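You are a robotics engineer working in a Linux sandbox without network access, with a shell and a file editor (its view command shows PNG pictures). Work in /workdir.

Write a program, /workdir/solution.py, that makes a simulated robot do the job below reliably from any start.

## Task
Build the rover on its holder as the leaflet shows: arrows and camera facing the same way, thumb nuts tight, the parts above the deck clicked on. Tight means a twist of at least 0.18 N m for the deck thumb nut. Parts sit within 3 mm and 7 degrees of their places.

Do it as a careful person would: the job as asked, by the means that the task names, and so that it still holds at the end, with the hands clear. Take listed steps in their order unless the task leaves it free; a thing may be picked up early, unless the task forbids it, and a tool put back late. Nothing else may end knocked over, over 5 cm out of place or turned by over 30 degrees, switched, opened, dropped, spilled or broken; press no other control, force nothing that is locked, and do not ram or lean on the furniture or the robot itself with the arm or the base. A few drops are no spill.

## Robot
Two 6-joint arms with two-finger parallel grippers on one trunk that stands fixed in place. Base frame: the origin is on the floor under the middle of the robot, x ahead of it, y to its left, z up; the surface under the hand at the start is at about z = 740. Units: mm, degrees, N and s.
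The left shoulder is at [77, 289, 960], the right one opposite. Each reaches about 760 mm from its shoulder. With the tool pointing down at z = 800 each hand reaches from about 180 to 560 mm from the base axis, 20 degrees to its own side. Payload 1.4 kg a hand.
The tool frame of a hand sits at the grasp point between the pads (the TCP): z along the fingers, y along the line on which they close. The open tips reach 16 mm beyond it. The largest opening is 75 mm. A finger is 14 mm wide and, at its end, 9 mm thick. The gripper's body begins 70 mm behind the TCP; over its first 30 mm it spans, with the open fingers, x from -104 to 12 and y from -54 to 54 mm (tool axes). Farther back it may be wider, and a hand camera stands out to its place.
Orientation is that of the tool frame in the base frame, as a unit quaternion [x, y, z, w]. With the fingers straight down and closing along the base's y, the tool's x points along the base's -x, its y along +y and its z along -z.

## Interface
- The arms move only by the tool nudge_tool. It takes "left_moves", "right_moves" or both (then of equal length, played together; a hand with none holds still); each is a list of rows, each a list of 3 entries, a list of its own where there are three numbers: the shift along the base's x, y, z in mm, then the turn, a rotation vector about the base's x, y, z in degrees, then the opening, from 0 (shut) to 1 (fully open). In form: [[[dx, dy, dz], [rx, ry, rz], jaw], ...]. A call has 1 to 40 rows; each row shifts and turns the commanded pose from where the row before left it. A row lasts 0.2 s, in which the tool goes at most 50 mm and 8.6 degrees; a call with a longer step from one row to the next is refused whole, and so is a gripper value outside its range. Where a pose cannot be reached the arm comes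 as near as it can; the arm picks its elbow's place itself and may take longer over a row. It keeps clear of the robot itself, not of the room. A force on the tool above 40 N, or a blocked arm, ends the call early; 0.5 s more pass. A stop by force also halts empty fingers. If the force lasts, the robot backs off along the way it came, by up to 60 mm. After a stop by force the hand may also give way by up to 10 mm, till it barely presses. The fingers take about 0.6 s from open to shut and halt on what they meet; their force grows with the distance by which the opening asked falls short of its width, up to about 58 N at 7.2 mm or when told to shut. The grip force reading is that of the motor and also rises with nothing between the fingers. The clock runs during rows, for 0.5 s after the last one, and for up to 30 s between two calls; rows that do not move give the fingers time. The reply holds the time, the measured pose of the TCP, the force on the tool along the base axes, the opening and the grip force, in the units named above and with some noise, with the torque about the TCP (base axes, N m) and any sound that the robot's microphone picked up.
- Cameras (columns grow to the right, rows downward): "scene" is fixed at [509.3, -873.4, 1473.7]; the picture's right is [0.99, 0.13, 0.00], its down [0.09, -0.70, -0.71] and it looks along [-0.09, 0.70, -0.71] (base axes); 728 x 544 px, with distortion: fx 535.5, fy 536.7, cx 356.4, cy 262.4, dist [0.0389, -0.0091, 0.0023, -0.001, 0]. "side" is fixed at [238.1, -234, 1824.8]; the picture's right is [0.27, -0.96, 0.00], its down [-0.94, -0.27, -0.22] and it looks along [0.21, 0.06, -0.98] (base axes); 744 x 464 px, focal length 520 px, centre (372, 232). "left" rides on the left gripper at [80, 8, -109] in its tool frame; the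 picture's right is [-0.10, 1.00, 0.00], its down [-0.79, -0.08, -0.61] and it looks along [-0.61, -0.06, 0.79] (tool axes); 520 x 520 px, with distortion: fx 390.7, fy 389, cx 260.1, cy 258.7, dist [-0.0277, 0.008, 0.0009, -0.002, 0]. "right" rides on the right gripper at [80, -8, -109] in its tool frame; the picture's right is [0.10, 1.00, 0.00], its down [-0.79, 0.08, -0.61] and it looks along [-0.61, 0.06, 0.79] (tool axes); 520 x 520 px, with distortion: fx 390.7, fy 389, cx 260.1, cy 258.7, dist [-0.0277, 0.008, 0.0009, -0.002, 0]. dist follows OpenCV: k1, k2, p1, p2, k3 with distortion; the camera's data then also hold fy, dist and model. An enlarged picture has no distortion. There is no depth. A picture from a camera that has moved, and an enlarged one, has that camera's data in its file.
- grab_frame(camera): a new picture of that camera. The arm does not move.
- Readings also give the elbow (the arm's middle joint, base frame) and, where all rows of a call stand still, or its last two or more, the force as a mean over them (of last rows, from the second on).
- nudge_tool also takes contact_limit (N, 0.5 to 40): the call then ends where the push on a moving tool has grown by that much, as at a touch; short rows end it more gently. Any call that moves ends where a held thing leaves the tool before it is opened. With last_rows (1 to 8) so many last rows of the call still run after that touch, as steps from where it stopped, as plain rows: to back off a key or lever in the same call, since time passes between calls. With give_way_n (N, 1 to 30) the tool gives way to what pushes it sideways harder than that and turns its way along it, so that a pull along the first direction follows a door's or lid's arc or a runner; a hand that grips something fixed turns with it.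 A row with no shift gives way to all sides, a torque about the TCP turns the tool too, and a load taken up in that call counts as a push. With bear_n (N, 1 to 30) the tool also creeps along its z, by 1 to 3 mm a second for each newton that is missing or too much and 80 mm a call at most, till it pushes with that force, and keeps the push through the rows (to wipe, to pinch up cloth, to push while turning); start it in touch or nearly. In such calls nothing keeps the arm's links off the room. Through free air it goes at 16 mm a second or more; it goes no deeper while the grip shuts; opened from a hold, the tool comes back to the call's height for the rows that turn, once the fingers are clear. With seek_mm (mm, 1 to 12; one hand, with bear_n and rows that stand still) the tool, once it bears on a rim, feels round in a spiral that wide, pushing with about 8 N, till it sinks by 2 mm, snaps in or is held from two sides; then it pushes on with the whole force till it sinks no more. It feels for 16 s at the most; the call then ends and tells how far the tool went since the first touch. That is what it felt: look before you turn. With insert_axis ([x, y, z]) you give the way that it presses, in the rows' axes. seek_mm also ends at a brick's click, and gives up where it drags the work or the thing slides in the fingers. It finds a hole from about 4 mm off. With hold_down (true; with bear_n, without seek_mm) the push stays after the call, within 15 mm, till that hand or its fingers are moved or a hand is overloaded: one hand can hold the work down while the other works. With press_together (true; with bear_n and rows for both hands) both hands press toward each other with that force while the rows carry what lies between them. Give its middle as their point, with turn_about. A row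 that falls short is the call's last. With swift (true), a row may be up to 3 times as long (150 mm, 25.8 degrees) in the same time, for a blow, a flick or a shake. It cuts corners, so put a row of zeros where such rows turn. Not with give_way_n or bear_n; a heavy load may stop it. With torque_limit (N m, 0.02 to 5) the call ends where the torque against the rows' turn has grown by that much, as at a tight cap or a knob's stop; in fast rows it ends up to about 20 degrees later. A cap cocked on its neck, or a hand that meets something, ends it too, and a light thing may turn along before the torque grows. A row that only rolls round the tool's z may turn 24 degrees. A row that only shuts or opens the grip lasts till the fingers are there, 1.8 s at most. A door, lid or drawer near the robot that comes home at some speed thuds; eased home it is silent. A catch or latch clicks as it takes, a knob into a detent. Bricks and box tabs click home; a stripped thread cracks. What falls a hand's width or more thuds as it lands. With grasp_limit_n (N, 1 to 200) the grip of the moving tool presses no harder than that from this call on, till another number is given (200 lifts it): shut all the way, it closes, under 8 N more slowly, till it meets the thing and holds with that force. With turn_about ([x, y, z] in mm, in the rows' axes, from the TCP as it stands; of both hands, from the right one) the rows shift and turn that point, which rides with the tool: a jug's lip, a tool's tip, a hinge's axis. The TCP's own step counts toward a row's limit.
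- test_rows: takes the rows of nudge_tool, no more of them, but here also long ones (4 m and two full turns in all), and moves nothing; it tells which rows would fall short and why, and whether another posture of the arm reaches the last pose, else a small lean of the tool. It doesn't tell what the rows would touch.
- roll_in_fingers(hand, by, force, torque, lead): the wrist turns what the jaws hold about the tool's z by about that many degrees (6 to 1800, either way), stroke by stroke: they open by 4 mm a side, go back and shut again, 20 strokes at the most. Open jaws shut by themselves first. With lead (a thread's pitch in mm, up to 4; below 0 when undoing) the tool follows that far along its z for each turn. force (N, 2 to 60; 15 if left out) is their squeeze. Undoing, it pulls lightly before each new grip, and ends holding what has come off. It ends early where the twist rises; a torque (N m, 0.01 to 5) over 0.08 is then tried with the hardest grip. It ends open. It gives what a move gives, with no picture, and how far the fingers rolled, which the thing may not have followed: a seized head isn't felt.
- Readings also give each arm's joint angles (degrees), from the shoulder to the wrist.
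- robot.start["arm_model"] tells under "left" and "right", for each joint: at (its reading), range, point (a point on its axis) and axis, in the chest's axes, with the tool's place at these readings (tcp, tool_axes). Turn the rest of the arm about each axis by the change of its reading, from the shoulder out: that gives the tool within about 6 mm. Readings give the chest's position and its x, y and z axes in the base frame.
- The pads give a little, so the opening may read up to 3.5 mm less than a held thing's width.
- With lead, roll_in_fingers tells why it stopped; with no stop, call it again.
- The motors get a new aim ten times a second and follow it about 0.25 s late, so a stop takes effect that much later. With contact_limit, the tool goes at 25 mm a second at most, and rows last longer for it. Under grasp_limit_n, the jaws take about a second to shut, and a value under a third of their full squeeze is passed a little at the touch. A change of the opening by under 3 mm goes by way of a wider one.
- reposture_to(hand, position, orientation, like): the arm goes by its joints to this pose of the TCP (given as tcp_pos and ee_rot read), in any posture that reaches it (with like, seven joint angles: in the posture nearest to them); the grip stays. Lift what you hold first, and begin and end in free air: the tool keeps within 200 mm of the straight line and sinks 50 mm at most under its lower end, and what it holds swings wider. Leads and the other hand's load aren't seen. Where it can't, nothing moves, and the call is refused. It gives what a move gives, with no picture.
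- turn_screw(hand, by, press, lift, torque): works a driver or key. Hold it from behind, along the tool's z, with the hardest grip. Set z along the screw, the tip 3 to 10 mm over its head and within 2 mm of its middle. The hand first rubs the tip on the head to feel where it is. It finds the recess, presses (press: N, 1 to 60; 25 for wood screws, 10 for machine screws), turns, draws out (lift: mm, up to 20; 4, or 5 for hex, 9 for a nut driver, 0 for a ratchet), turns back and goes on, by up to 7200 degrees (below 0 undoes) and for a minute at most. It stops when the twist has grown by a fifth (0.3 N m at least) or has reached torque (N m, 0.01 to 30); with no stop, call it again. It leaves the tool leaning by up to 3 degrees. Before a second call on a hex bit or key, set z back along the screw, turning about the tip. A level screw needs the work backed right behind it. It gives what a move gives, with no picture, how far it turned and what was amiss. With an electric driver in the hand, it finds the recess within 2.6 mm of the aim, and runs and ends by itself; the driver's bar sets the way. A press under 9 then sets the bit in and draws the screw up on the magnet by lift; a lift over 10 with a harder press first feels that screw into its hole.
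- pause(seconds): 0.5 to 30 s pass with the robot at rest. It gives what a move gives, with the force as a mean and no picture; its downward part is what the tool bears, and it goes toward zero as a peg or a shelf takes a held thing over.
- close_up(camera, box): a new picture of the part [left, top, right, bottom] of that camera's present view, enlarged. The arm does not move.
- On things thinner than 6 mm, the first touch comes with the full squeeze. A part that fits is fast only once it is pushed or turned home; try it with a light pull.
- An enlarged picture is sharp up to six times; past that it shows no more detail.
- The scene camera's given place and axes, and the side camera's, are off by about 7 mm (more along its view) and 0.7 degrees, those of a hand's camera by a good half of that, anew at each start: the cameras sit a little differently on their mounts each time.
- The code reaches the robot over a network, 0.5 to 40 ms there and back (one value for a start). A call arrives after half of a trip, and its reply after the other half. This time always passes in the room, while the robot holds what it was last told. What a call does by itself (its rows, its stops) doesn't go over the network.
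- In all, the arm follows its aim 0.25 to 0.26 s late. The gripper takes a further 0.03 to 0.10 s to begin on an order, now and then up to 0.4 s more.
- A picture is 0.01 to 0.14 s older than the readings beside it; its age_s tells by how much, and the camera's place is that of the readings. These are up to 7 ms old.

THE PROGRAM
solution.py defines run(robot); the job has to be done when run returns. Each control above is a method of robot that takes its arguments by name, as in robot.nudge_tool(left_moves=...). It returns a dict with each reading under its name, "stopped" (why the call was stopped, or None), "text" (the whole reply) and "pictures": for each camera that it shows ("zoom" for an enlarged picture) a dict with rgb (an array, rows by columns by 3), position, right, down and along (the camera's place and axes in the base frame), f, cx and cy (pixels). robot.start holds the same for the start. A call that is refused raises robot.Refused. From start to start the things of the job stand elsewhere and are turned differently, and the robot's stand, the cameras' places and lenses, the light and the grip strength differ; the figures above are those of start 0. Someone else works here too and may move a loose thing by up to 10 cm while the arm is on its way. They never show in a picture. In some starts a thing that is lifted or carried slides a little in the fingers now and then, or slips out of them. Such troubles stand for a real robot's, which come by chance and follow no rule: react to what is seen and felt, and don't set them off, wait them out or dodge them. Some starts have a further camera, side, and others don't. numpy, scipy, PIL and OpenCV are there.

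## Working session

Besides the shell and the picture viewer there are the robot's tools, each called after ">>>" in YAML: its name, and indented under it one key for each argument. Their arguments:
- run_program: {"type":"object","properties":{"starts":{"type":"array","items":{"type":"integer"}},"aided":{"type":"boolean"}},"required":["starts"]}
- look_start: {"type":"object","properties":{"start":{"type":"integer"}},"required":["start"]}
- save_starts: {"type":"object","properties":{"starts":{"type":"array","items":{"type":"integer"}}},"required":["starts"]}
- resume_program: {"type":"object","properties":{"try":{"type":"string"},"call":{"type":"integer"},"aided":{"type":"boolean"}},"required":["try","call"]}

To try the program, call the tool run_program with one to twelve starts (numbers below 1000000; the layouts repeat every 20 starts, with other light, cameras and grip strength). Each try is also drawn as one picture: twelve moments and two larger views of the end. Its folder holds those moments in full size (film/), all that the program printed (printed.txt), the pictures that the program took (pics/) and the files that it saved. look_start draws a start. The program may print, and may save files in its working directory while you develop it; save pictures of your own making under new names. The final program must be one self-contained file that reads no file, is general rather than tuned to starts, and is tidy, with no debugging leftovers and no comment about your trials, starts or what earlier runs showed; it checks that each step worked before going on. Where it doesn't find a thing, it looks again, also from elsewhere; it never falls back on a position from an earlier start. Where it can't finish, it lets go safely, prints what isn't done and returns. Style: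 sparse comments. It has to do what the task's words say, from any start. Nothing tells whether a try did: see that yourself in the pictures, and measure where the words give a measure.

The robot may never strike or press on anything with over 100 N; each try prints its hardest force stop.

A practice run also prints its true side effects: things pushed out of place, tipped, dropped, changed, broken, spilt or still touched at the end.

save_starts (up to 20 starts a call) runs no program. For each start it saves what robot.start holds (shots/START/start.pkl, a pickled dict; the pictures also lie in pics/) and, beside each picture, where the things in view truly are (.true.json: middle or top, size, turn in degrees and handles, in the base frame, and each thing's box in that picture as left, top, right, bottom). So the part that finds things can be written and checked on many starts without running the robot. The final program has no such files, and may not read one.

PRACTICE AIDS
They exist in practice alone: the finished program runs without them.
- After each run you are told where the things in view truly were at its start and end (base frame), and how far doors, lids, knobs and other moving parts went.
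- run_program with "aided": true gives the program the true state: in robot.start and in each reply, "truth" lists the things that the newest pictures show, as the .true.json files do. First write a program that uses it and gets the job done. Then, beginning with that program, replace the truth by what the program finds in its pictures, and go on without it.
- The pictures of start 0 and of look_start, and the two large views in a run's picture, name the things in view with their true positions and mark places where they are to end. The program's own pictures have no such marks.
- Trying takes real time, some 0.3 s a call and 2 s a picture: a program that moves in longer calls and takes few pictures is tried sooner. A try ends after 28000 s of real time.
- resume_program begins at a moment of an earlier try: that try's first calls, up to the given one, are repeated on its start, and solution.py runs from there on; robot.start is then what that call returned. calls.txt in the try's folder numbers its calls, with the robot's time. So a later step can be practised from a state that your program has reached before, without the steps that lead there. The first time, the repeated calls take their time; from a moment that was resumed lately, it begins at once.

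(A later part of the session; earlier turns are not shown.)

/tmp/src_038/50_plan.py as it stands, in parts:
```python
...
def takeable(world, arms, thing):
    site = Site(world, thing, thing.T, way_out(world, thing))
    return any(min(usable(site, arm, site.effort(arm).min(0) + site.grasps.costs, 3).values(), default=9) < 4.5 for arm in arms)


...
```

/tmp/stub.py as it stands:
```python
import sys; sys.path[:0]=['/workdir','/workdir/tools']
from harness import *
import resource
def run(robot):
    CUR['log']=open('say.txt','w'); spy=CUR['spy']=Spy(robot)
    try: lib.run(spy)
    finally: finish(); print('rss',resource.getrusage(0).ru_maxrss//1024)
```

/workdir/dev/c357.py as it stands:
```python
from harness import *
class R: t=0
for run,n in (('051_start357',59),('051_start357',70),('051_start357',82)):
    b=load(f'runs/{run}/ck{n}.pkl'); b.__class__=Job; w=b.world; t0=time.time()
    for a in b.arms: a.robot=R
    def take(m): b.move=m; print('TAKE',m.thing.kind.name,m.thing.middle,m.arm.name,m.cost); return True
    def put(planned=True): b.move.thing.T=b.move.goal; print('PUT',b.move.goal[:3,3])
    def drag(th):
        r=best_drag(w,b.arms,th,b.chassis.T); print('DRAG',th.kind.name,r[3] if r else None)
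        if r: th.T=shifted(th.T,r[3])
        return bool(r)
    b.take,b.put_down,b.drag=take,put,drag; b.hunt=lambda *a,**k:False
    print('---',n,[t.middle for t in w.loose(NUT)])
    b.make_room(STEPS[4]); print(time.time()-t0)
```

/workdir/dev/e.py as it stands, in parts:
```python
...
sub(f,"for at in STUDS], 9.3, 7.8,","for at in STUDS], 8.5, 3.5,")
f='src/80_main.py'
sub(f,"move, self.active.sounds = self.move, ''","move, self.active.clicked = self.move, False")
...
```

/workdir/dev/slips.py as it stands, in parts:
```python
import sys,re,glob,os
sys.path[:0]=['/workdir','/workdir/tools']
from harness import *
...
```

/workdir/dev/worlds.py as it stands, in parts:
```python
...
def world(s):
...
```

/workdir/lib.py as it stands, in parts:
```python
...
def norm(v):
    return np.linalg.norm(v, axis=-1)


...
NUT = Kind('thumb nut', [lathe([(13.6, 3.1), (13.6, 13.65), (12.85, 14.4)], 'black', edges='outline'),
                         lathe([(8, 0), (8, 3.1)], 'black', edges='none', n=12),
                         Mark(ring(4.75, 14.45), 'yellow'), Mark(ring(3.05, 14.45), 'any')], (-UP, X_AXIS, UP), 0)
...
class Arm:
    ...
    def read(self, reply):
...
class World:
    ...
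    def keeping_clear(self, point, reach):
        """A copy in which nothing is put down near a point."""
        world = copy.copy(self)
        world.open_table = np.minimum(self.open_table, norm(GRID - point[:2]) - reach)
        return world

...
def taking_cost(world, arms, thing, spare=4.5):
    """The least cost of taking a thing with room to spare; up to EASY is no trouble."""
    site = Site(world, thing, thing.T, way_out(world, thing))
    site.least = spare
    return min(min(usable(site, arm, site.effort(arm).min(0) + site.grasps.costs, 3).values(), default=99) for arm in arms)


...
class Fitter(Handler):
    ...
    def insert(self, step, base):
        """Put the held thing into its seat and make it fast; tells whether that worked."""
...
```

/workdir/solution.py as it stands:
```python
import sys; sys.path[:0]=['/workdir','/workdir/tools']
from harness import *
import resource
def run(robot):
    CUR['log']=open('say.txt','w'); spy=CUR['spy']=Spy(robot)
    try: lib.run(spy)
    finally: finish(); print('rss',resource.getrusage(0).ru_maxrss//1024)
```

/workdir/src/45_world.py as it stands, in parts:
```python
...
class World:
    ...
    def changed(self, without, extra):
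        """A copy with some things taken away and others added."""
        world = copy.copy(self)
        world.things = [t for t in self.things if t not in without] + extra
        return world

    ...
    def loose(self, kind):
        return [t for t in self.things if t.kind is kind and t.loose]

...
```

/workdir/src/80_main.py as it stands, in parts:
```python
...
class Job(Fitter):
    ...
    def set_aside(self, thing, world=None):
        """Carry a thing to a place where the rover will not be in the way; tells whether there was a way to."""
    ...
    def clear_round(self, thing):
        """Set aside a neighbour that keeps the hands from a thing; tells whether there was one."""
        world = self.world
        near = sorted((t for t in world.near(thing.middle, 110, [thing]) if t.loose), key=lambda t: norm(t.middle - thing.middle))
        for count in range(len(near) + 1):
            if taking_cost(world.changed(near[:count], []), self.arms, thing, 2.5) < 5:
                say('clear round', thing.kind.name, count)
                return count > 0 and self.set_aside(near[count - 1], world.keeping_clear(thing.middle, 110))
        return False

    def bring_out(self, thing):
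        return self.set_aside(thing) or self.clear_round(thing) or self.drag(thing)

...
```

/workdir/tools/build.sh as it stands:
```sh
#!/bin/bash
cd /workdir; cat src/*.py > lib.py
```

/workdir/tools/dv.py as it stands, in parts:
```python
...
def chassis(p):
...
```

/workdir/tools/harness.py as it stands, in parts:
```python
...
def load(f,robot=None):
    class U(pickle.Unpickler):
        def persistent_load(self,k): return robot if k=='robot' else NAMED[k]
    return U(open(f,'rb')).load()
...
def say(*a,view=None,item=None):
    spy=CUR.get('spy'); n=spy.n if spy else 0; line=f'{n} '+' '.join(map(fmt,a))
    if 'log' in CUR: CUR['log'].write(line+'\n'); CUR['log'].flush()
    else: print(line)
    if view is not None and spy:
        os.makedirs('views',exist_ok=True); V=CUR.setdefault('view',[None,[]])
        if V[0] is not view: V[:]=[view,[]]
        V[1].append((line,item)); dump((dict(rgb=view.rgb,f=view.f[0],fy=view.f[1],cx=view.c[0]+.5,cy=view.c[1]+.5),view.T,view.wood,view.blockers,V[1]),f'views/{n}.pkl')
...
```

```bash
cd /workdir; cat src/45_world.py | sed -n 1,75p; cat > dev/t.py <<'E'
from harness import *
job=load('runs/051_start357/ck59.pkl'); w=job.world
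thing=min(w.loose(NUT),key=lambda t:norm(t.middle-[426,-21,747]))
near=sorted((t for t in w.things if t.loose and t is not thing),key=lambda t:norm(t.middle-thing.middle))
for c in range(8):
    print(c,near[c].kind.name,near[c].middle,norm(near[c].middle-thing.middle),[taking_cost(w.changed(near[:c],[]),job.arms,thing,s) for s in (1.5,2.5,4.5)], taking_cost(w.changed([near[c]],[]),job.arms,thing,2.5))
print(job.chassis.middle)
E
./py dev/t.py
```

```text
# ---------------------------------------------------------------- the world

CHEST = np.array([[x, y, z] for x, z in ((184, 795), (184, 815), (182, 836), (172, 854), (130, 858), (90, 858), (50, 858))
                  for y in range(-450, 451, 12)], float)


class Thing:
    def __init__(self, kind, T):
        self.kind, self.shape, self.T = kind, kind.shape, T
        self.loose = kind in PINCHES
        self.failures, self.misses = [], 0

    def fail(self, tool):
        """Note a pose of the tool at which taking it failed."""
        self.failures.append(tool)
        self.misses += 1

    @property
    def middle(self):
        return apply(self.T, self.shape.centre)


class World:
    """The things found so far, the points on the furniture, and a map of the table."""

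    def __init__(self):
        self.things, self.furniture, self.doubts = [], CHEST, []
        self.fixtures = np.zeros(GRID.shape[:2], bool)
        self.open_table = np.zeros(GRID.shape[:2])

    def add(self, kind, fit):
        self.things.append(Thing(kind, fit.T))
        return self.things[-1]

    def changed(self, without, extra):
        """A copy with some things taken away and others added."""
        world = copy.copy(self)
        world.things = [t for t in self.things if t not in without] + extra
        return world

    def keeping_clear(self, point, reach):
        """A copy in which nothing is put down near a point."""
        world = copy.copy(self)
        world.open_table = np.minimum(self.open_table, norm(GRID - point[:2]) - reach)
        return world

    def near(self, point, reach, without=()):
        return [t for t in self.things if t not in without and norm(t.middle - point) < reach + t.shape.radius]

    def bodies(self, point=np.zeros(3), reach=np.inf, without=()):
        return [(t.shape, t.T) for t in self.near(point, reach, without)]

    def points(self, point, reach, spacing, without=()):
        X = np.vstack([self.furniture] + [apply(T, shape.cloud(spacing)) for shape, T in self.bodies(point, reach, without)])
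        return X[norm(X - point) < reach]

    def chart(self, views):
        """Take the table's extent and the large things on it from the views; those rise toward their far side."""
        table = Map(views, self.bodies())
        self.fixtures = table.fixtures()
        points = [CHEST] + [ring(76, TABLE + z, t.T[:2, 3], 90) for t in self.things if t.kind is CHASSIS for z in (3, 10)]
        for patch in regions(self.fixtures, 2000):
            xy = GRID[::4, ::4][patch[::4, ::4]]
            tops = np.minimum(70 + 1.73 * (norm(xy) - norm(xy).min()), 260)
            rim = ~(cv2.erode(patch.astype(np.uint8), disc(14)) > 0)[::4, ::4][patch[::4, ::4]]
            points.append(np.c_[xy, TABLE + tops])
            points += [np.c_[xy, TABLE + z + 0 * tops][rim & (z < tops - 12)] for z in (8, 38, 66, 100, 140, 190)]
        self.furniture = np.vstack(points)
        aloof = np.all([norm(GRID - t.T[:2, 3]) > 175 for t in self.things if t.kind in (CHASSIS, DECK)], 0)
        self.open_table = CELL * distance_transform_edt(table.table & ~self.fixtures & ~(table.gaps() & aloof))

    def find_plate(self, views, kind):
        height = CHASSIS_TOP if kind is CHASSIS else TABLE + PLATE
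        for place in Map(views, self.bodies(), height).plates(kind.colour):
            for view in best_views(views, np.r_[place, height], 90)[:2]:
0 battery [494.99  44.24 750.44] 94.93259728496864 [99, 99, 99] 99
1 thumb nut [362.06  97.28 747.32] 134.03416597853519 [99, 99, 99] 99
2 spacer [412.41 116.22 759.46] 138.04433657878084 [99, 99, 99] 99
3 spacer [301.75  72.61 759.63] 155.645466041689 [99, 99, 99] 99
4 thumb nut [639.42 -21.43 746.5 ] 213.65944744089603 [np.float64(2.030342623937058), np.float64(2.030342623937058), np.float64(2.5366648008176034)] 99
5 wheel drive [437.98 234.88 761.01] 256.1791550160714 [np.float64(2.030342623937058), np.float64(2.030342623937058), np.float64(2.5366648008176034)] 99
6 wheel drive [645.7  146.82 768.74] 277.2634656357978 [np.float64(2.030342623937058), np.float64(2.030342623937058), np.float64(2.5366648008176034)] 99
7 spacer [365.68 264.93 759.45] 292.07548673872697 [np.float64(2.030342623937058), np.float64(2.030342623937058), np.float64(2.5366648008176034)] 99
[ 448.81 -120.36  794.15]
```

```bash
cd /workdir/src; python3 - <<'E'
import sys; sys.path.insert(0,'/workdir/tools'); from ed import *
s=open('80_main.py').read()
a=s.index("        world = self.world\n        near = sorted("); b=s.index("    def bring_out")
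s=s[:a]+'''        def takeable(without):
            return taking_cost(self.world.changed(without, []), self.arms, thing, 2.5) < 5

        blockers = [other for other in self.world.near(thing.middle, 190, [thing]) if other.loose]
        if not takeable(blockers):
            return False
        for other in sorted(blockers, key=lambda t: -norm(t.middle - thing.middle)):
            if takeable([t for t in blockers if t is not other]):
                blockers.remove(other)
        say('clear round', thing.kind.name, [t.kind.name for t in blockers])
        return any(self.set_aside(other, self.world.keeping_clear(thing.middle, 190)) for other in blockers)

'''+s[b:]
open('80_main.py','w').write(s)
E
cd ..; ./py dev/c357.py; for s in "0 1 2 3 4 5 6 7 8 9" "10 11 12 13 14 15 16 17 18 19"; do (OMP_NUM_THREADS=1 OPENBLAS_NUM_THREADS=1 PYTHONPATH=$PYTHONPATH:/workdir/tools:/workdir python3 dev/fake.py $s > "/tmp/fake_${s%% *}.txt" 2>&1 &) ; done
```

```text
--- 59 [array([425.76, -20.65, 747.38]), array([639.42, -21.43, 746.5 ]), array([362.06,  97.28, 747.32])]
0 clear round thumb nut ['spacer', 'spacer']
0 == aside spacer [412.4 116.2 759.5] right 0.96 [360.0 -280.0 740.0] 0
TAKE spacer [412.41 116.22 759.46] right 0.9623418934940797
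PUT [ 360. -280.  740.]
0 clear round thumb nut ['spacer']
0 == aside spacer [301.7 72.6 759.6] right 0.64 [528.0 -304.0 740.0] 0
TAKE spacer [301.75  72.61 759.63] right 0.6364229784966629
PUT [ 528. -304.  740.]
0 == aside thumb nut [425.8 -20.6 747.4] right 4.16 [336.0 32.0 740.0] 0
TAKE thumb nut [425.76 -20.65 747.38] right 4.160596393904225
PUT [336.  32. 740.]
0 == aside thumb nut [639.4 -21.4 746.5] right 4.18 [408.0 56.0 740.0] 0
TAKE thumb nut [639.42 -21.43 746.5 ] right 4.181772171500861
PUT [408.  56. 740.]
12.091730117797852
--- 70 [array([383.23, -48.69, 758.63]), array([639.42, -21.43, 746.5 ]), array([362.06,  97.28, 747.32])]
DRAG thumb nut [-77.27  20.71   0.  ]
0 == aside thumb nut [639.4 -21.4 746.5] right 4.14 [336.0 -280.0 740.0] 0
TAKE thumb nut [639.42 -21.43 746.5 ] right 4.139843378063392
PUT [ 336. -280.  740.]
4.569303274154663
--- 82 [array([639.42, -21.43, 746.5 ]), array([362.06,  97.28, 747.32]), array([426.39, -21.17, 747.22])]
0 clear round thumb nut ['spacer', 'spacer']
0 == aside spacer [412.4 116.2 759.5] right 0.97 [360.0 -280.0 740.0] 0
TAKE spacer [412.41 116.22 759.46] right 0.9690421375086005
PUT [ 360. -280.  740.]
0 == aside thumb nut [426.4 -21.2 747.2] right 6.09 [408.0 56.0 740.0] 0
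TAKE thumb nut [426.39 -21.17 747.22] right 6.086003113246757
PUT [408.  56. 740.]
5.84720253944397
```

```bash
cd /workdir; while pgrep -f dev/fake.py >/dev/null; do sleep 5; done; cat /tmp/fake_0.txt /tmp/fake_10.txt
```

```text
0 20 12s  board>r2.7; | 4s |;  drive c7.7; mb nut c4.6
1 19 9s | 1s |; mb nut c6.5; camera c5.1
2 21 8s mb nut>l1.1;  board>r3.0; | 2s |
3 19 10s | 0s |; button drag [-77.  21.]
4 18 7s | 0s |; attery c4.5;  drive c6.2; mb nut c5.5
5 20 8s | 0s |;  drive c6.9
[array([393.41, -55.54, 747.22]), array([398.09, 152.43, 747.21]), array([ 350.61, -138.28,  747.2 ])] [ 465.95 -171.14  770.  ]
6 18 11s mb nut>r1.0; mb nut>l1.9;  board>r3.6; | 3s |;  drive c6.5
7 21 7s camera>r4.1; | 0s |;  drive c4.9;  drive drag [-77.  21.];  drive c7.9
8 19 11s | 0s |;  drive c5.3
9 23 10s mb nut>r1.0;  board>r3.1; | 2s |;  drive c4.5;  drive c6.1
10 24 14s | 3s |; mb nut drag [-69.  40.]; mb nut c6.9; mast c6.8
11 22 11s  board drag [-21. -77.]; | 2s |
12 21 12s  board drag [ 21. -77.];  board>r3.4; | 4s |; camera c6.7
13 21 8s mb nut>r1.0; | 2s |;  drive c6.0;  drive c5.2
14 20 9s mb nut>r1.2; | 2s |;  drive c7.7
15 18 9s | 0s |
16 19 7s | 0s |
17 20 17s spacer>r0.6; spacer>r0.9; mb nut>r3.1; | 9s |;  drive c4.4; mb nut c6.4
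18 20 12s mb nut>r1.1;  board drag [ 21. -77.];  board>r1.2; | 4s |; spacer c5.9
19 20 10s | 0s |; mast>r1.4;  board drag [-57.  57.]
```

```bash
cd /workdir; cp /tmp/stub.py solution.py; tools/build.sh; rm -rf /tmp/src_052; cp -r src /tmp/src_052
```

```text
(no output)
```

>>> run_program:
  starts: [377,397,363,386,387,370,360,361,362,364,365,368]

```text
start 377: the program ran to its end; ended at 1720 s after 805 calls; force stops 0; side effects: none; picture: runs/052_start377/film.png
truly, at the start (base frame, mm): wheel drive middle [445.0, 327.0, 762.0], turned -22.0 degrees; wheel drive middle [642.0, 135.0, 771.0], turned 17.0 degrees; wheel drive middle [441.0, 224.0, 762.0], turned 0.0 degrees; battery pack middle [496.0, 32.0, 752.0], turned 167.0 degrees; deck spacer middle [370.0, 254.0, 760.0], turned -145.0 degrees; deck spacer middle [415.0, 107.0, 760.0], turned 9.0 degrees; deck spacer middle [305.0, 65.0, 760.0], turned 19.0 degrees; rover deck middle [420.0, -430.0, 754.0], turned -92.0 degrees; deck thumb nut middle [428.0, -29.0, 747.0], turned -167.0 degrees; deck thumb nut middle [365.0, 87.0, 747.0], turned -124.0 degrees; deck thumb nut middle [639.0, -35.0, 747.0], turned -109.0 degrees; driver board middle [606.0, -320.0, 749.0], turned 13.0 degrees; camera mast middle [432.0, -588.0, 787.0], turned -8.0 degrees; mast camera middle [657.0, -446.0, 763.0], turned 34.0 degrees; stop button middle [496.0, -588.0, 755.0], turned -177.0 degrees
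truly, at the end (base frame, mm): wheel drive middle [404.0, -58.0, 782.0], turned 119.0 degrees; wheel drive middle [541.0, -122.0, 782.0], turned -1.0 degrees; wheel drive middle [417.0, -208.0, 782.0], turned -120.0 degrees; battery pack middle [450.0, -129.0, 782.0], turned -90.0 degrees; deck spacer middle [497.0, -55.0, 790.0], turned -95.0 degrees; deck spacer middle [367.0, -129.0, 790.0], turned -64.0 degrees; rover deck middle [449.0, -129.0, 823.0], turned -90.0 degrees; deck thumb nut middle [367.0, -129.0, 822.0], turned -178.0 degrees; deck thumb nut middle [497.0, -205.0, 822.0], turned 169.0 degrees; deck thumb nut middle [498.0, -55.0, 822.0], turned -4.0 degrees; driver board middle [505.0, -130.0, 828.0], turned 90.0 degrees; camera mast middle [449.0, -129.0, 863.0], turned 0.0 degrees; mast camera middle [449.0, -129.0, 923.0], turned -90.0 degrees; stop button middle [431.0, -179.0, 831.0], turned -86.0 degrees; rover chassis middle [450.0, -130.0, 793.0], turned -90.0 degrees
The rover is built.
calls 805 cpu 71
rss 362

start 397: the program ran to its end; ended at 1720 s after 782 calls; force stops 0; side effects: none; picture: runs/052_start397/film.png
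truly, at the start (base frame, mm): wheel drive middle [445.0, 327.0, 762.0], turned -22.0 degrees; wheel drive middle [642.0, 135.0, 771.0], turned 17.0 degrees; wheel drive middle [441.0, 224.0, 762.0], turned 0.0 degrees; battery pack middle [496.0, 32.0, 752.0], turned 167.0 degrees; deck spacer middle [370.0, 254.0, 760.0], turned -145.0 degrees; deck spacer middle [415.0, 107.0, 760.0], turned 9.0 degrees; deck spacer middle [305.0, 65.0, 760.0], turned 19.0 degrees; rover deck middle [420.0, -430.0, 754.0], turned -92.0 degrees; deck thumb nut middle [428.0, -29.0, 747.0], turned -167.0 degrees; deck thumb nut middle [365.0, 87.0, 747.0], turned -124.0 degrees; deck thumb nut middle [639.0, -35.0, 747.0], turned -109.0 degrees; driver board middle [606.0, -320.0, 749.0], turned 13.0 degrees; camera mast middle [432.0, -588.0, 787.0], turned -8.0 degrees; mast camera middle [657.0, -446.0, 763.0], turned 34.0 degrees; stop button middle [496.0, -588.0, 755.0], turned -177.0 degrees; servo driver box middle [444.0, 790.0, 748.0], turned -15.0 degrees
truly, at the end (base frame, mm): wheel drive middle [404.0, -58.0, 782.0], turned 120.0 degrees; wheel drive middle [540.0, -122.0, 782.0], turned 0.0 degrees; wheel drive middle [417.0, -209.0, 782.0], turned -120.0 degrees; battery pack middle [450.0, -130.0, 782.0], turned -90.0 degrees; deck spacer middle [498.0, -55.0, 790.0], turned -4.0 degrees; deck spacer middle [367.0, -129.0, 790.0], turned 129.0 degrees; deck spacer middle [497.0, -205.0, 790.0], turned -63.0 degrees; rover deck middle [449.0, -130.0, 823.0], turned -90.0 degrees; deck thumb nut middle [367.0, -129.0, 822.0], turned 166.0 degrees; deck thumb nut middle [497.0, -205.0, 822.0], turned -128.0 degrees; deck thumb nut middle [498.0, -55.0, 822.0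], turned -80.0 degrees; driver board middle [505.0, -130.0, 828.0], turned 89.0 degrees; camera mast middle [449.0, -130.0, 863.0], turned -1.0 degrees; mast camera middle [449.0, -130.0, 923.0], turned -90.0 degrees; stop button middle [431.0, -180.0, 831.0], turned -86.0 degrees; rover chassis middle [450.0, -130.0, 793.0], turned -90.0 degrees
The rover is built.
calls 782 cpu 71
rss 361

start 363: the program ran to its end; ended at 1558 s after 700 calls; force stops 0; side effects: none; picture: runs/052_start363/film.png
truly, at the start (base frame, mm): wheel drive middle [545.0, 186.0, 766.0], turned 142.0 degrees; wheel drive middle [478.0, 14.0, 762.0], turned -6.0 degrees; wheel drive middle [589.0, -274.0, 762.0], turned 166.0 degrees; battery pack middle [311.0, -84.0, 752.0], turned -180.0 degrees; deck spacer middle [275.0, -10.0, 760.0], turned 62.0 degrees; deck spacer middle [690.0, 64.0, 760.0], turned 51.0 degrees; deck spacer middle [356.0, 36.0, 760.0], turned 67.0 degrees; rover deck middle [386.0, -483.0, 754.0], turned -87.0 degrees; deck thumb nut middle [346.0, 127.0, 747.0], turned -115.0 degrees; deck thumb nut middle [277.0, 151.0, 747.0], turned 131.0 degrees; deck thumb nut middle [522.0, 266.0, 747.0], turned 4.0 degrees; driver board middle [567.0, -363.0, 749.0], turned -127.0 degrees; camera mast middle [541.0, -556.0, 787.0], turned 178.0 degrees; mast camera middle [486.0, -717.0, 763.0], turned 138.0 degrees; stop button middle [735.0, -569.0, 755.0], turned -7.0 degrees; servo driver box middle [394.0, 690.0, 748.0], turned -15.0 degrees
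truly, at the end (base frame, mm): wheel drive middle [367.0, -309.0, 782.0], turned -120.0 degrees; wheel drive middle [491.0, -222.0, 782.0], turned -1.0 degrees; wheel drive middle [353.0, -159.0, 782.0], turned 120.0 degrees; battery pack middle [399.0, -230.0, 782.0], turned 90.0 degrees; deck spacer middle [448.0, -305.0, 790.0], turned -35.0 degrees; deck spacer middle [448.0, -155.0, 790.0], turned 145.0 degrees; deck spacer middle [317.0, -230.0, 790.0], turned -19.0 degrees; rover deck middle [400.0, -230.0, 823.0], turned -90.0 degrees; deck thumb nut middle [447.0, -305.0, 822.0], turned 159.0 degrees; deck thumb nut middle [317.0, -229.0, 822.0], turned -90.0 degrees; deck thumb nut middle [448.0, -155.0, 822.0], turned -73.0 degrees; driver board middle [456.0, -231.0, 828.0], turned 90.0 degrees; camera mast middle [400.0, -230.0, 863.0], turned 179.0 degrees; mast camera middle [400.0, -230.0, 923.0], turned -89.0 degrees; stop button middle [382.0, -280.0, 831.0], turned 3.0 degrees; rover chassis middle [400.0, -230.0, 793.0], turned -90.0 degrees
The rover is built.
calls 700 cpu 61
rss 380

start 386: the program ran to its end; ended at 1787 s after 798 calls; force stops 0; side effects: none; picture: runs/052_start386/film.png
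truly, at the start (base frame, mm): wheel drive middle [569.0, 314.0, 762.0], turned -75.0 degrees; wheel drive middle [540.0, 115.0, 765.0], turned 104.0 degrees; wheel drive middle [643.0, -48.0, 762.0], turned -171.0 degrees; battery pack middle [422.0, 293.0, 752.0], turned 64.0 degrees; deck spacer middle [371.0, 96.0, 760.0], turned -118.0 degrees; deck spacer middle [399.0, 223.0, 760.0], turned -133.0 degrees; deck spacer middle [332.0, -4.0, 760.0], turned 5.0 degrees; rover deck middle [442.0, -445.0, 754.0], turned -99.0 degrees; deck thumb nut middle [339.0, -146.0, 747.0], turned -81.0 degrees; deck thumb nut middle [387.0, 145.0, 747.0], turned 136.0 degrees; deck thumb nut middle [383.0, -66.0, 747.0], turned 126.0 degrees; driver board middle [599.0, -180.0, 749.0], turned -41.0 degrees; camera mast middle [672.0, -187.0, 787.0], turned 90.0 degrees; mast camera middle [603.0, -492.0, 763.0], turned -147.0 degrees; stop button middle [612.0, -369.0, 755.0], turned 171.0 degrees; wheel rest middle [595.0, 93.0, 750.0], turned -87.0 degrees
truly, at the end (base frame, mm): wheel drive middle [540.0, -172.0, 782.0], turned 0.0 degrees; wheel drive middle [404.0, -109.0, 782.0], turned 120.0 degrees; wheel drive middle [417.0, -259.0, 782.0], turned -120.0 degrees; battery pack middle [449.0, -180.0, 782.0], turned 90.0 degrees; deck spacer middle [497.0, -256.0, 790.0], turned -14.0 degrees; deck spacer middle [498.0, -105.0, 790.0], turned -146.0 degrees; deck spacer middle [367.0, -180.0, 790.0], turned -75.0 degrees; rover deck middle [450.0, -180.0, 823.0], turned -90.0 degrees; deck thumb nut middle [497.0, -255.0, 822.0], turned 131.0 degrees; deck thumb nut middle [498.0, -105.0, 822.0], turned 166.0 degrees; deck thumb nut middle [367.0, -179.0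, 822.0], turned 61.0 degrees; driver board middle [506.0, -180.0, 828.0], turned -90.0 degrees; camera mast middle [450.0, -180.0, 863.0], turned 90.0 degrees; mast camera middle [449.0, -180.0, 923.0], turned -90.0 degrees; stop button middle [432.0, -230.0, 831.0], turned 2.0 degrees; rover chassis middle [450.0, -180.0, 793.0], turned -90.0 degrees
The rover is built.
calls 798 cpu 74
rss 379

start 387: the program ran to its end; ended at 1718 s after 810 calls; force stops 0; side effects: none; picture: runs/052_start387/film.png
truly, at the start (base frame, mm): wheel drive middle [638.0, 328.0, 762.0], turned -131.0 degrees; wheel drive middle [504.0, 151.0, 762.0], turned 146.0 degrees; wheel drive middle [759.0, 128.0, 762.0], turned -91.0 degrees; battery pack middle [452.0, 39.0, 752.0], turned -24.0 degrees; deck spacer middle [419.0, 320.0, 760.0], turned -102.0 degrees; deck spacer middle [354.0, 275.0, 760.0], turned -46.0 degrees; deck spacer middle [408.0, 150.0, 760.0], turned 97.0 degrees; rover deck middle [405.0, -397.0, 754.0], turned -88.0 degrees; deck thumb nut middle [533.0, 21.0, 747.0], turned -48.0 degrees; deck thumb nut middle [353.0, 179.0, 747.0], turned -105.0 degrees; deck thumb nut middle [527.0, 278.0, 747.0], turned 174.0 degrees; driver board middle [580.0, -331.0, 749.0], turned -83.0 degrees; camera mast middle [485.0, -591.0, 787.0], turned -149.0 degrees; mast camera middle [649.0, -63.0, 763.0], turned -116.0 degrees; stop button middle [641.0, -479.0, 755.0], turned -33.0 degrees; rover chassis middle [450.0, -130.0, 793.0], turned -90.0 degrees
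truly, at the end (base frame, mm): wheel drive middle [541.0, -122.0, 782.0], turned -1.0 degrees; wheel drive middle [404.0, -58.0, 782.0], turned 119.0 degrees; wheel drive middle [417.0, -209.0, 782.0], turned -120.0 degrees; battery pack middle [450.0, -130.0, 782.0], turned -90.0 degrees; deck spacer middle [367.0, -130.0, 790.0], turned -50.0 degrees; deck spacer middle [498.0, -55.0, 790.0], turned -21.0 degrees; deck spacer middle [497.0, -205.0, 790.0], turned -94.0 degrees; rover deck middle [449.0, -131.0, 823.0], turned -90.0 degrees; deck thumb nut middle [498.0, -55.0, 822.0], turned 26.0 degrees; deck thumb nut middle [367.0, -129.0, 822.0], turned -163.0 degrees; deck thumb nut middle [497.0, -206.0, 822.0], turned 100.0 degrees; driver board middle [505.0, -131.0, 828.0], turned 90.0 degrees; camera mast middle [449.0, -131.0, 863.0], turned -90.0 degrees; mast camera middle [449.0, -131.0, 923.0], turned -90.0 degrees; stop button middle [431.0, -180.0, 831.0], turned 2.0 degrees; rover chassis middle [450.0, -130.0, 793.0], turned -90.0 degrees
The rover is built.
calls 810 cpu 70
rss 356

start 370: the program ran to its end; ended at 1917 s after 910 calls; force stops 1, the hardest at 40 N; side effects: none; picture: runs/052_start370/film.png
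truly, at the start (base frame, mm): wheel drive middle [593.0, 375.0, 762.0], turned 14.0 degrees; wheel drive middle [516.0, 73.0, 762.0], turned 57.0 degrees; wheel drive middle [529.0, 222.0, 762.0], turned 13.0 degrees; battery pack middle [338.0, 35.0, 752.0], turned 90.0 degrees; deck spacer middle [327.0, -196.0, 760.0], turned 89.0 degrees; deck spacer middle [404.0, 239.0, 760.0], turned 121.0 degrees; deck spacer middle [443.0, 77.0, 760.0], turned 107.0 degrees; rover deck middle [477.0, -408.0, 754.0], turned 85.0 degrees; deck thumb nut middle [462.0, 284.0, 747.0], turned -24.0 degrees; deck thumb nut middle [570.0, 294.0, 747.0], turned -8.0 degrees; deck thumb nut middle [778.0, 145.0, 747.0], turned 16.0 degrees; driver board middle [619.0, -215.0, 749.0], turned -161.0 degrees; camera mast middle [753.0, -494.0, 787.0], turned 145.0 degrees; mast camera middle [490.0, -620.0, 763.0], turned 41.0 degrees; stop button middle [660.0, -398.0, 755.0], turned 32.0 degrees; rover chassis middle [450.0, -130.0, 793.0], turned -90.0 degrees
truly, at the end (base frame, mm): wheel drive middle [540.0, -121.0, 782.0], turned 0.0 degrees; wheel drive middle [404.0, -58.0, 782.0], turned 120.0 degrees; wheel drive middle [417.0, -208.0, 782.0], turned -120.0 degrees; deck spacer middle [498.0, -55.0, 790.0], turned -43.0 degrees; deck spacer middle [497.0, -206.0, 790.0], turned 58.0 degrees; rover deck middle [450.0, -129.0, 823.0], turned -91.0 degrees; deck thumb nut middle [367.0, -129.0, 822.0], turned -58.0 degrees; deck thumb nut middle [497.0, -205.0, 822.0], turned -171.0 degrees; deck thumb nut middle [498.0, -54.0, 822.0], turned 51.0 degrees; driver board middle [506.0, -130.0, 828.0], turned -91.0 degrees; camera mast middle [450.0, -129.0, 863.0],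 turned 179.0 degrees; mast camera middle [450.0, -129.0, 923.0], turned -91.0 degrees; stop button middle [432.0, -179.0, 831.0], turned -92.0 degrees; rover chassis middle [450.0, -129.0, 793.0], turned -90.0 degrees; servo driver box middle [444.0, 790.0, 748.0], turned -15.0 degrees
The rover is built.
calls 910 cpu 90
rss 372

start 360: the program ran to its end; ended at 1702 s after 780 calls; force stops 0; side effects: none; picture: runs/052_start360/film.png
truly, at the start (base frame, mm): wheel drive middle [602.0, -36.0, 762.0], turned 57.0 degrees; wheel drive middle [769.0, 126.0, 762.0], turned 153.0 degrees; wheel drive middle [491.0, 265.0, 762.0], turned -90.0 degrees; battery pack middle [438.0, 43.0, 752.0], turned 3.0 degrees; deck spacer middle [351.0, 229.0, 760.0], turned -176.0 degrees; deck spacer middle [403.0, 236.0, 760.0], turned -6.0 degrees; deck spacer middle [315.0, -41.0, 760.0], turned -93.0 degrees; rover deck middle [420.0, -382.0, 754.0], turned -90.0 degrees; deck thumb nut middle [424.0, 120.0, 747.0], turned -153.0 degrees; deck thumb nut middle [628.0, 153.0, 747.0], turned -157.0 degrees; deck thumb nut middle [356.0, 163.0, 747.0], turned 174.0 degrees; driver board middle [381.0, -216.0, 749.0], turned -120.0 degrees; camera mast middle [581.0, -304.0, 787.0], turned 101.0 degrees; mast camera middle [601.0, -439.0, 763.0], turned 86.0 degrees; stop button middle [536.0, -548.0, 755.0], turned -112.0 degrees; wheel rest middle [554.0, 148.0, 750.0], turned -84.0 degrees
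truly, at the end (base frame, mm): wheel drive middle [541.0, -122.0, 782.0], turned -1.0 degrees; wheel drive middle [417.0, -209.0, 782.0], turned -120.0 degrees; wheel drive middle [404.0, -58.0, 782.0], turned 120.0 degrees; battery pack middle [450.0, -130.0, 782.0], turned 89.0 degrees; deck spacer middle [498.0, -55.0, 790.0], turned -159.0 degrees; deck spacer middle [497.0, -206.0, 790.0], turned -11.0 degrees; deck spacer middle [367.0, -129.0, 790.0], turned 140.0 degrees; rover deck middle [450.0, -129.0, 823.0], turned -91.0 degrees; deck thumb nut middle [497.0, -205.0, 822.0], turned 160.0 degrees; deck thumb nut middle [498.0, -55.0, 822.0], turned -106.0 degrees; deck thumb nut middle [367.0, -129.0, 822.0], turned 105.0 degrees; driver board middle [506.0, -130.0, 828.0], turned 89.0 degrees; camera mast middle [450.0, -129.0, 863.0], turned -90.0 degrees; mast camera middle [449.0, -129.0, 923.0], turned -90.0 degrees; stop button middle [431.0, -179.0, 831.0], turned -179.0 degrees; rover chassis middle [450.0, -130.0, 793.0], turned -90.0 degrees
The rover is built.
calls 780 cpu 66
rss 376

start 361: the program ran to its end; ended at 1707 s after 783 calls; force stops 0; side effects: none; picture: runs/052_start361/film.png
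truly, at the start (base frame, mm): wheel drive middle [471.0, 313.0, 762.0], turned 142.0 degrees; wheel drive middle [505.0, 174.0, 762.0], turned -18.0 degrees; wheel drive middle [626.0, 325.0, 762.0], turned 27.0 degrees; battery pack middle [402.0, 150.0, 752.0], turned -96.0 degrees; deck spacer middle [381.0, 301.0, 760.0], turned 57.0 degrees; deck spacer middle [321.0, -143.0, 760.0], turned 103.0 degrees; deck spacer middle [456.0, 93.0, 760.0], turned -100.0 degrees; rover deck middle [425.0, -425.0, 754.0], turned -84.0 degrees; deck thumb nut middle [512.0, 20.0, 747.0], turned -69.0 degrees; deck thumb nut middle [339.0, 24.0, 747.0], turned -2.0 degrees; deck thumb nut middle [697.0, -168.0, 747.0], turned -17.0 degrees; driver board middle [613.0, -277.0, 749.0], turned 63.0 degrees; camera mast middle [605.0, -375.0, 787.0], turned -7.0 degrees; mast camera middle [726.0, -422.0, 763.0], turned -168.0 degrees; stop button middle [531.0, -591.0, 755.0], turned 27.0 degrees; rover chassis middle [450.0, -130.0, 793.0], turned -90.0 degrees
truly, at the end (base frame, mm): wheel drive middle [404.0, -58.0, 782.0], turned 119.0 degrees; wheel drive middle [417.0, -209.0, 782.0], turned -120.0 degrees; wheel drive middle [541.0, -122.0, 782.0], turned 0.0 degrees; battery pack middle [450.0, -130.0, 782.0], turned 90.0 degrees; deck spacer middle [498.0, -55.0, 790.0], turned 35.0 degrees; deck spacer middle [496.0, -206.0, 790.0], turned 97.0 degrees; rover deck middle [450.0, -130.0, 823.0], turned -91.0 degrees; deck thumb nut middle [497.0, -206.0, 822.0], turned -131.0 degrees; deck thumb nut middle [367.0, -129.0, 822.0], turned 89.0 degrees; deck thumb nut middle [498.0, -55.0, 822.0], turned -19.0 degrees; driver board middle [506.0, -130.0, 828.0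], turned 89.0 degrees; camera mast middle [450.0, -130.0, 863.0], turned -1.0 degrees; mast camera middle [450.0, -130.0, 923.0], turned -90.0 degrees; stop button middle [432.0, -179.0, 831.0], turned -179.0 degrees; rover chassis middle [450.0, -130.0, 793.0], turned -90.0 degrees; servo driver box middle [444.0, 790.0, 748.0], turned -15.0 degrees
The rover is built.
calls 783 cpu 66
rss 352

start 362: the program ran to its end; ended at 1736 s after 815 calls; force stops 0; side effects: none; picture: runs/052_start362/film.png
truly, at the start (base frame, mm): wheel drive middle [512.0, 142.0, 762.0], turned 122.0 degrees; wheel drive middle [671.0, 217.0, 762.0], turned 17.0 degrees; wheel drive middle [528.0, 253.0, 762.0], turned 96.0 degrees; battery pack middle [415.0, 70.0, 752.0], turned -79.0 degrees; deck spacer middle [413.0, 224.0, 760.0], turned 170.0 degrees; deck spacer middle [515.0, 325.0, 760.0], turned 53.0 degrees; deck spacer middle [429.0, 315.0, 760.0], turned -57.0 degrees; rover deck middle [433.0, -439.0, 754.0], turned -21.0 degrees; deck thumb nut middle [360.0, -21.0, 747.0], turned -150.0 degrees; deck thumb nut middle [349.0, 43.0, 747.0], turned 104.0 degrees; deck thumb nut middle [510.0, 18.0, 747.0], turned 11.0 degrees; driver board middle [600.0, -33.0, 749.0], turned -153.0 degrees; camera mast middle [727.0, -415.0, 787.0], turned -103.0 degrees; mast camera middle [658.0, -315.0, 763.0], turned 120.0 degrees; stop button middle [648.0, -427.0, 755.0], turned -54.0 degrees; rover chassis middle [450.0, -130.0, 793.0], turned -90.0 degrees
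truly, at the end (base frame, mm): wheel drive middle [417.0, -209.0, 782.0], turned -120.0 degrees; wheel drive middle [541.0, -123.0, 782.0], turned -1.0 degrees; wheel drive middle [404.0, -58.0, 782.0], turned 120.0 degrees; battery pack middle [450.0, -130.0, 782.0], turned -90.0 degrees; deck spacer middle [496.0, -205.0, 790.0], turned 156.0 degrees; deck spacer middle [498.0, -55.0, 790.0], turned 84.0 degrees; deck spacer middle [366.0, -129.0, 790.0], turned -6.0 degrees; rover deck middle [450.0, -130.0, 823.0], turned -90.0 degrees; deck thumb nut middle [367.0, -129.0, 822.0], turned -40.0 degrees; deck thumb nut middle [497.0, -205.0, 822.0], turned -162.0 degrees; deck thumb nut middle [498.0, -55.0, 822.0], turned 57.0 degrees; driver board middle [506.0, -130.0, 828.0], turned -90.0 degrees; camera mast middle [450.0, -130.0, 863.0], turned -91.0 degrees; mast camera middle [449.0, -130.0, 923.0], turned -90.0 degrees; stop button middle [431.0, -180.0, 831.0], turned -177.0 degrees; rover chassis middle [450.0, -130.0, 793.0], turned -90.0 degrees
The rover is built.
calls 815 cpu 70
rss 358

start 364: the program ran to its end; ended at 1769 s after 824 calls; force stops 0; side effects: none; picture: runs/052_start364/film.png
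truly, at the start (base frame, mm): wheel drive middle [538.0, 275.0, 762.0], turned -37.0 degrees; wheel drive middle [532.0, -119.0, 762.0], turned -58.0 degrees; wheel drive middle [714.0, 57.0, 772.0], turned 137.0 degrees; battery pack middle [668.0, 164.0, 752.0], turned -123.0 degrees; deck spacer middle [704.0, 219.0, 760.0], turned 9.0 degrees; deck spacer middle [594.0, 85.0, 760.0], turned -161.0 degrees; deck spacer middle [440.0, 199.0, 760.0], turned 72.0 degrees; rover deck middle [258.0, -172.0, 754.0], turned -135.0 degrees; deck thumb nut middle [630.0, 215.0, 747.0], turned -68.0 degrees; deck thumb nut middle [365.0, 147.0, 747.0], turned 98.0 degrees; deck thumb nut middle [702.0, 300.0, 747.0], turned 41.0 degrees; driver board middle [215.0, -429.0, 749.0], turned -104.0 degrees; camera mast middle [426.0, -447.0, 787.0], turned -69.0 degrees; mast camera middle [337.0, -385.0, 763.0], turned -55.0 degrees; stop button middle [436.0, -225.0, 755.0], turned -57.0 degrees; rover chassis middle [438.0, 14.0, 793.0], turned -135.0 degrees
truly, at the end (base frame, mm): wheel drive middle [457.0, 97.0, 782.0], turned 74.0 degrees; wheel drive middle [359.0, -18.0, 782.0], turned -166.0 degrees; wheel drive middle [508.0, -45.0, 782.0], turned -46.0 degrees; battery pack middle [439.0, 15.0, 782.0], turned -135.0 degrees; deck spacer middle [525.0, 34.0, 790.0], turned 80.0 degrees; deck spacer middle [419.0, -72.0, 790.0], turned -59.0 degrees; deck spacer middle [380.0, 74.0, 790.0], turned -72.0 degrees; rover deck middle [439.0, 14.0, 823.0], turned -135.0 degrees; deck thumb nut middle [418.0, -72.0, 822.0], turned -100.0 degrees; deck thumb nut middle [380.0, 73.0, 822.0], turned 57.0 degrees; deck thumb nut middle [525.0, 33.0, 822.0], turned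 -11.0 degrees; driver board middle [478.0, -25.0, 828.0], turned 45.0 degrees; camera mast middle [439.0, 14.0, 863.0], turned -46.0 degrees; mast camera middle [439.0, 15.0, 923.0], turned -136.0 degrees; stop button middle [391.0, -8.0, 831.0], turned 47.0 degrees
The rover is built.
calls 824 cpu 64
rss 374

start 365: the program ran to its end; ended at 1616 s after 735 calls; force stops 0; side effects: none; picture: runs/052_start365/film.png
truly, at the start (base frame, mm): wheel drive middle [509.0, 196.0, 762.0], turned -112.0 degrees; wheel drive middle [664.0, 162.0, 771.0], turned 36.0 degrees; wheel drive middle [656.0, -51.0, 762.0], turned -17.0 degrees; battery pack middle [562.0, 338.0, 752.0], turned 17.0 degrees; deck spacer middle [432.0, 220.0, 760.0], turned -177.0 degrees; deck spacer middle [325.0, -131.0, 760.0], turned 73.0 degrees; deck spacer middle [533.0, 98.0, 760.0], turned -173.0 degrees; rover deck middle [389.0, -399.0, 754.0], turned 13.0 degrees; deck thumb nut middle [329.0, 109.0, 747.0], turned 103.0 degrees; deck thumb nut middle [380.0, 158.0, 747.0], turned -91.0 degrees; deck thumb nut middle [423.0, 362.0, 747.0], turned 104.0 degrees; driver board middle [601.0, -251.0, 749.0], turned 72.0 degrees; camera mast middle [613.0, -410.0, 787.0], turned 1.0 degrees; mast camera middle [565.0, -443.0, 763.0], turned 85.0 degrees; stop button middle [516.0, -557.0, 755.0], turned 165.0 degrees; servo driver box middle [444.0, 790.0, 748.0], turned -15.0 degrees
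truly, at the end (base frame, mm): wheel drive middle [404.0, -58.0, 782.0], turned 120.0 degrees; wheel drive middle [417.0, -208.0, 782.0], turned -120.0 degrees; wheel drive middle [541.0, -122.0, 782.0], turned 0.0 degrees; battery pack middle [450.0, -129.0, 782.0], turned -90.0 degrees; deck spacer middle [497.0, -206.0, 790.0], turned 150.0 degrees; deck spacer middle [367.0, -129.0, 790.0], turned -159.0 degrees; deck spacer middle [498.0, -55.0, 790.0], turned -34.0 degrees; rover deck middle [450.0, -130.0, 823.0], turned -91.0 degrees; deck thumb nut middle [367.0, -129.0, 822.0], turned 43.0 degrees; deck thumb nut middle [497.0, -205.0, 822.0], turned -62.0 degrees; deck thumb nut middle [498.0, -55.0, 822.0], turned 111.0 degrees; driver board middle [506.0, -131.0, 828.0], turned 89.0 degrees; camera mast middle [450.0, -130.0, 863.0], turned -1.0 degrees; mast camera middle [449.0, -130.0, 923.0], turned -89.0 degrees; stop button middle [431.0, -179.0, 831.0], turned -179.0 degrees; rover chassis middle [450.0, -130.0, 793.0], turned -90.0 degrees
The rover is built.
calls 735 cpu 59
rss 376

start 368: the program ran to its end; ended at 1563 s after 699 calls; force stops 0; side effects: none; picture: runs/052_start368/film.png
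truly, at the start (base frame, mm): wheel drive middle [408.0, 254.0, 762.0], turned -89.0 degrees; wheel drive middle [509.0, 118.0, 762.0], turned 145.0 degrees; wheel drive middle [698.0, 14.0, 762.0], turned -23.0 degrees; battery pack middle [489.0, -49.0, 752.0], turned -174.0 degrees; deck spacer middle [417.0, 187.0, 760.0], turned -63.0 degrees; deck spacer middle [331.0, 14.0, 760.0], turned -60.0 degrees; deck spacer middle [320.0, -256.0, 760.0], turned 31.0 degrees; rover deck middle [406.0, -577.0, 754.0], turned -179.0 degrees; deck thumb nut middle [584.0, 255.0, 747.0], turned -71.0 degrees; deck thumb nut middle [380.0, 23.0, 747.0], turned 61.0 degrees; deck thumb nut middle [347.0, 92.0, 747.0], turned 107.0 degrees; driver board middle [522.0, -425.0, 749.0], turned 79.0 degrees; camera mast middle [594.0, -128.0, 787.0], turned -173.0 degrees; mast camera middle [578.0, -686.0, 763.0], turned -137.0 degrees; stop button middle [433.0, -425.0, 755.0], turned -80.0 degrees; rover chassis middle [450.0, -230.0, 793.0], turned -90.0 degrees
truly, at the end (base frame, mm): wheel drive middle [404.0, -159.0, 782.0], turned 120.0 degrees; wheel drive middle [417.0, -309.0, 782.0], turned -120.0 degrees; wheel drive middle [540.0, -222.0, 782.0], turned 0.0 degrees; battery pack middle [450.0, -230.0, 782.0], turned -90.0 degrees; deck spacer middle [498.0, -154.0, 790.0], turned -158.0 degrees; deck spacer middle [366.0, -229.0, 790.0], turned -158.0 degrees; deck spacer middle [496.0, -305.0, 790.0], turned 51.0 degrees; rover deck middle [450.0, -230.0, 823.0], turned -91.0 degrees; deck thumb nut middle [498.0, -155.0, 822.0], turned 18.0 degrees; deck thumb nut middle [497.0, -305.0, 822.0], turned 7.0 degrees; deck thumb nut middle [367.0, -229.0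, 822.0], turned -107.0 degrees; driver board middle [506.0, -231.0, 828.0], turned 90.0 degrees; camera mast middle [450.0, -230.0, 863.0], turned 179.0 degrees; mast camera middle [449.0, -230.0, 923.0], turned -90.0 degrees; stop button middle [431.0, -280.0, 831.0], turned 3.0 degrees; rover chassis middle [450.0, -230.0, 793.0], turned -90.0 degrees
The rover is built.
calls 699 cpu 61
rss 353
```

```bash
cd /workdir; for s in 377 397 363 386 387 370 360 361 362 364 365 368; do echo "$s: $(grep -c '^[0-9]* == ' runs/052_start$s/say.txt) moves; $(grep -E 'LOST|FAILED|NOT SEATED|mirage|closed in|clear round|== drag|slid ' runs/052_start$s/say.txt | cut -c1-44 | tr '\n' ';')"; done; grep -n -i "force" runs/052_start370/say.txt | head -5 | cut -c1-300
```

```text
377: 25 moves; 116 LOST wheel drive [255.8 -33.8 762.1];546 slid 0.36 [0.4 0.2 2.0 -0.1 4.2 0.0];711 slid 0.58 [-2.5 -0.1 -2.4 -0.0 -1.5 -0.3;
397: 25 moves; 59 clear round thumb nut ['thumb nut', 'spac;76 clear round thumb nut ['spacer', 'spacer';270 slid 0.62 [-2.2 0.1 -4.6 0.0 0.0 0.0];768 slid 0.62 [-1.1 0.0 -1.2 -0.1 0.7 0.1];
363: 20 moves; 213 slid 0.74 [-0.7 0.2 -0.6 -0.2 0.4 0.0];569 == drag stop button [727.8 -554.0 754.9];
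386: 28 moves; 127 clear round driver board [];127 == drag driver board [618.1 -168.1 751.0;301 slid 0.53 [-1.7 0.4 -3.5 0.0 -0.2 0.0];780 slid 0.54 [-1.5 -0.1 -5.1 0.0 0.0 0.0];
387: 27 moves; 179 == drag wheel drive [764.2 118.9 761.5] ;379 LOST thumb nut [537.5 284.6 749.0];
370: 30 moves; 545 == drag thumb nut [778.5 149.8 746.7] le;554 == drag thumb nut [766.4 153.0 745.6] le;577 == drag thumb nut [724.5 163.8 743.3] le;
360: 23 moves; 201 slid 0.50 [0.2 0.6 -0.5 0.6 0.4 0.0];239 slid 0.69 [-2.2 0.2 -0.2 0.0 0.9 -0.0];510 LOST thumb nut [608.3 164.4 746.5];
361: 23 moves; 238 slid 0.27 [-0.4 0.4 1.2 -0.2 -1.5 0.0];609 closed in 0.00;609 LOST stop button [503.5 -397.3 876.4];765 slid 0.68 [-0.9 0.2 -1.4 0.2 -0.7 0.1];
362: 26 moves; 78 LOST driver board [604.6 -38.0 748.8];83 == drag driver board [577.3 -95.4 748.8] ;300 slid 0.67 [-0.9 0.3 0.7 -0.3 0.1 0.0];
364: 23 moves; 292 slid 0.29 [-1.9 0.1 5.1 0.4 -0.9 1.1];695 clear round driver board [];695 == drag driver board [219.4 -448.9 751.0;
365: 21 moves; 
368: 20 moves; 683 slid 0.34 [-0.1 0.5 1.2 0.1 0.8 0.2];
320:561 nudge_tool TEXT stopped in row 18 (left hand): the force on the tool passed its limit at 40 N (the readings are from after the stop); the commanded pose is now the measured one
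```

View /workdir/runs/052_start377/film.png

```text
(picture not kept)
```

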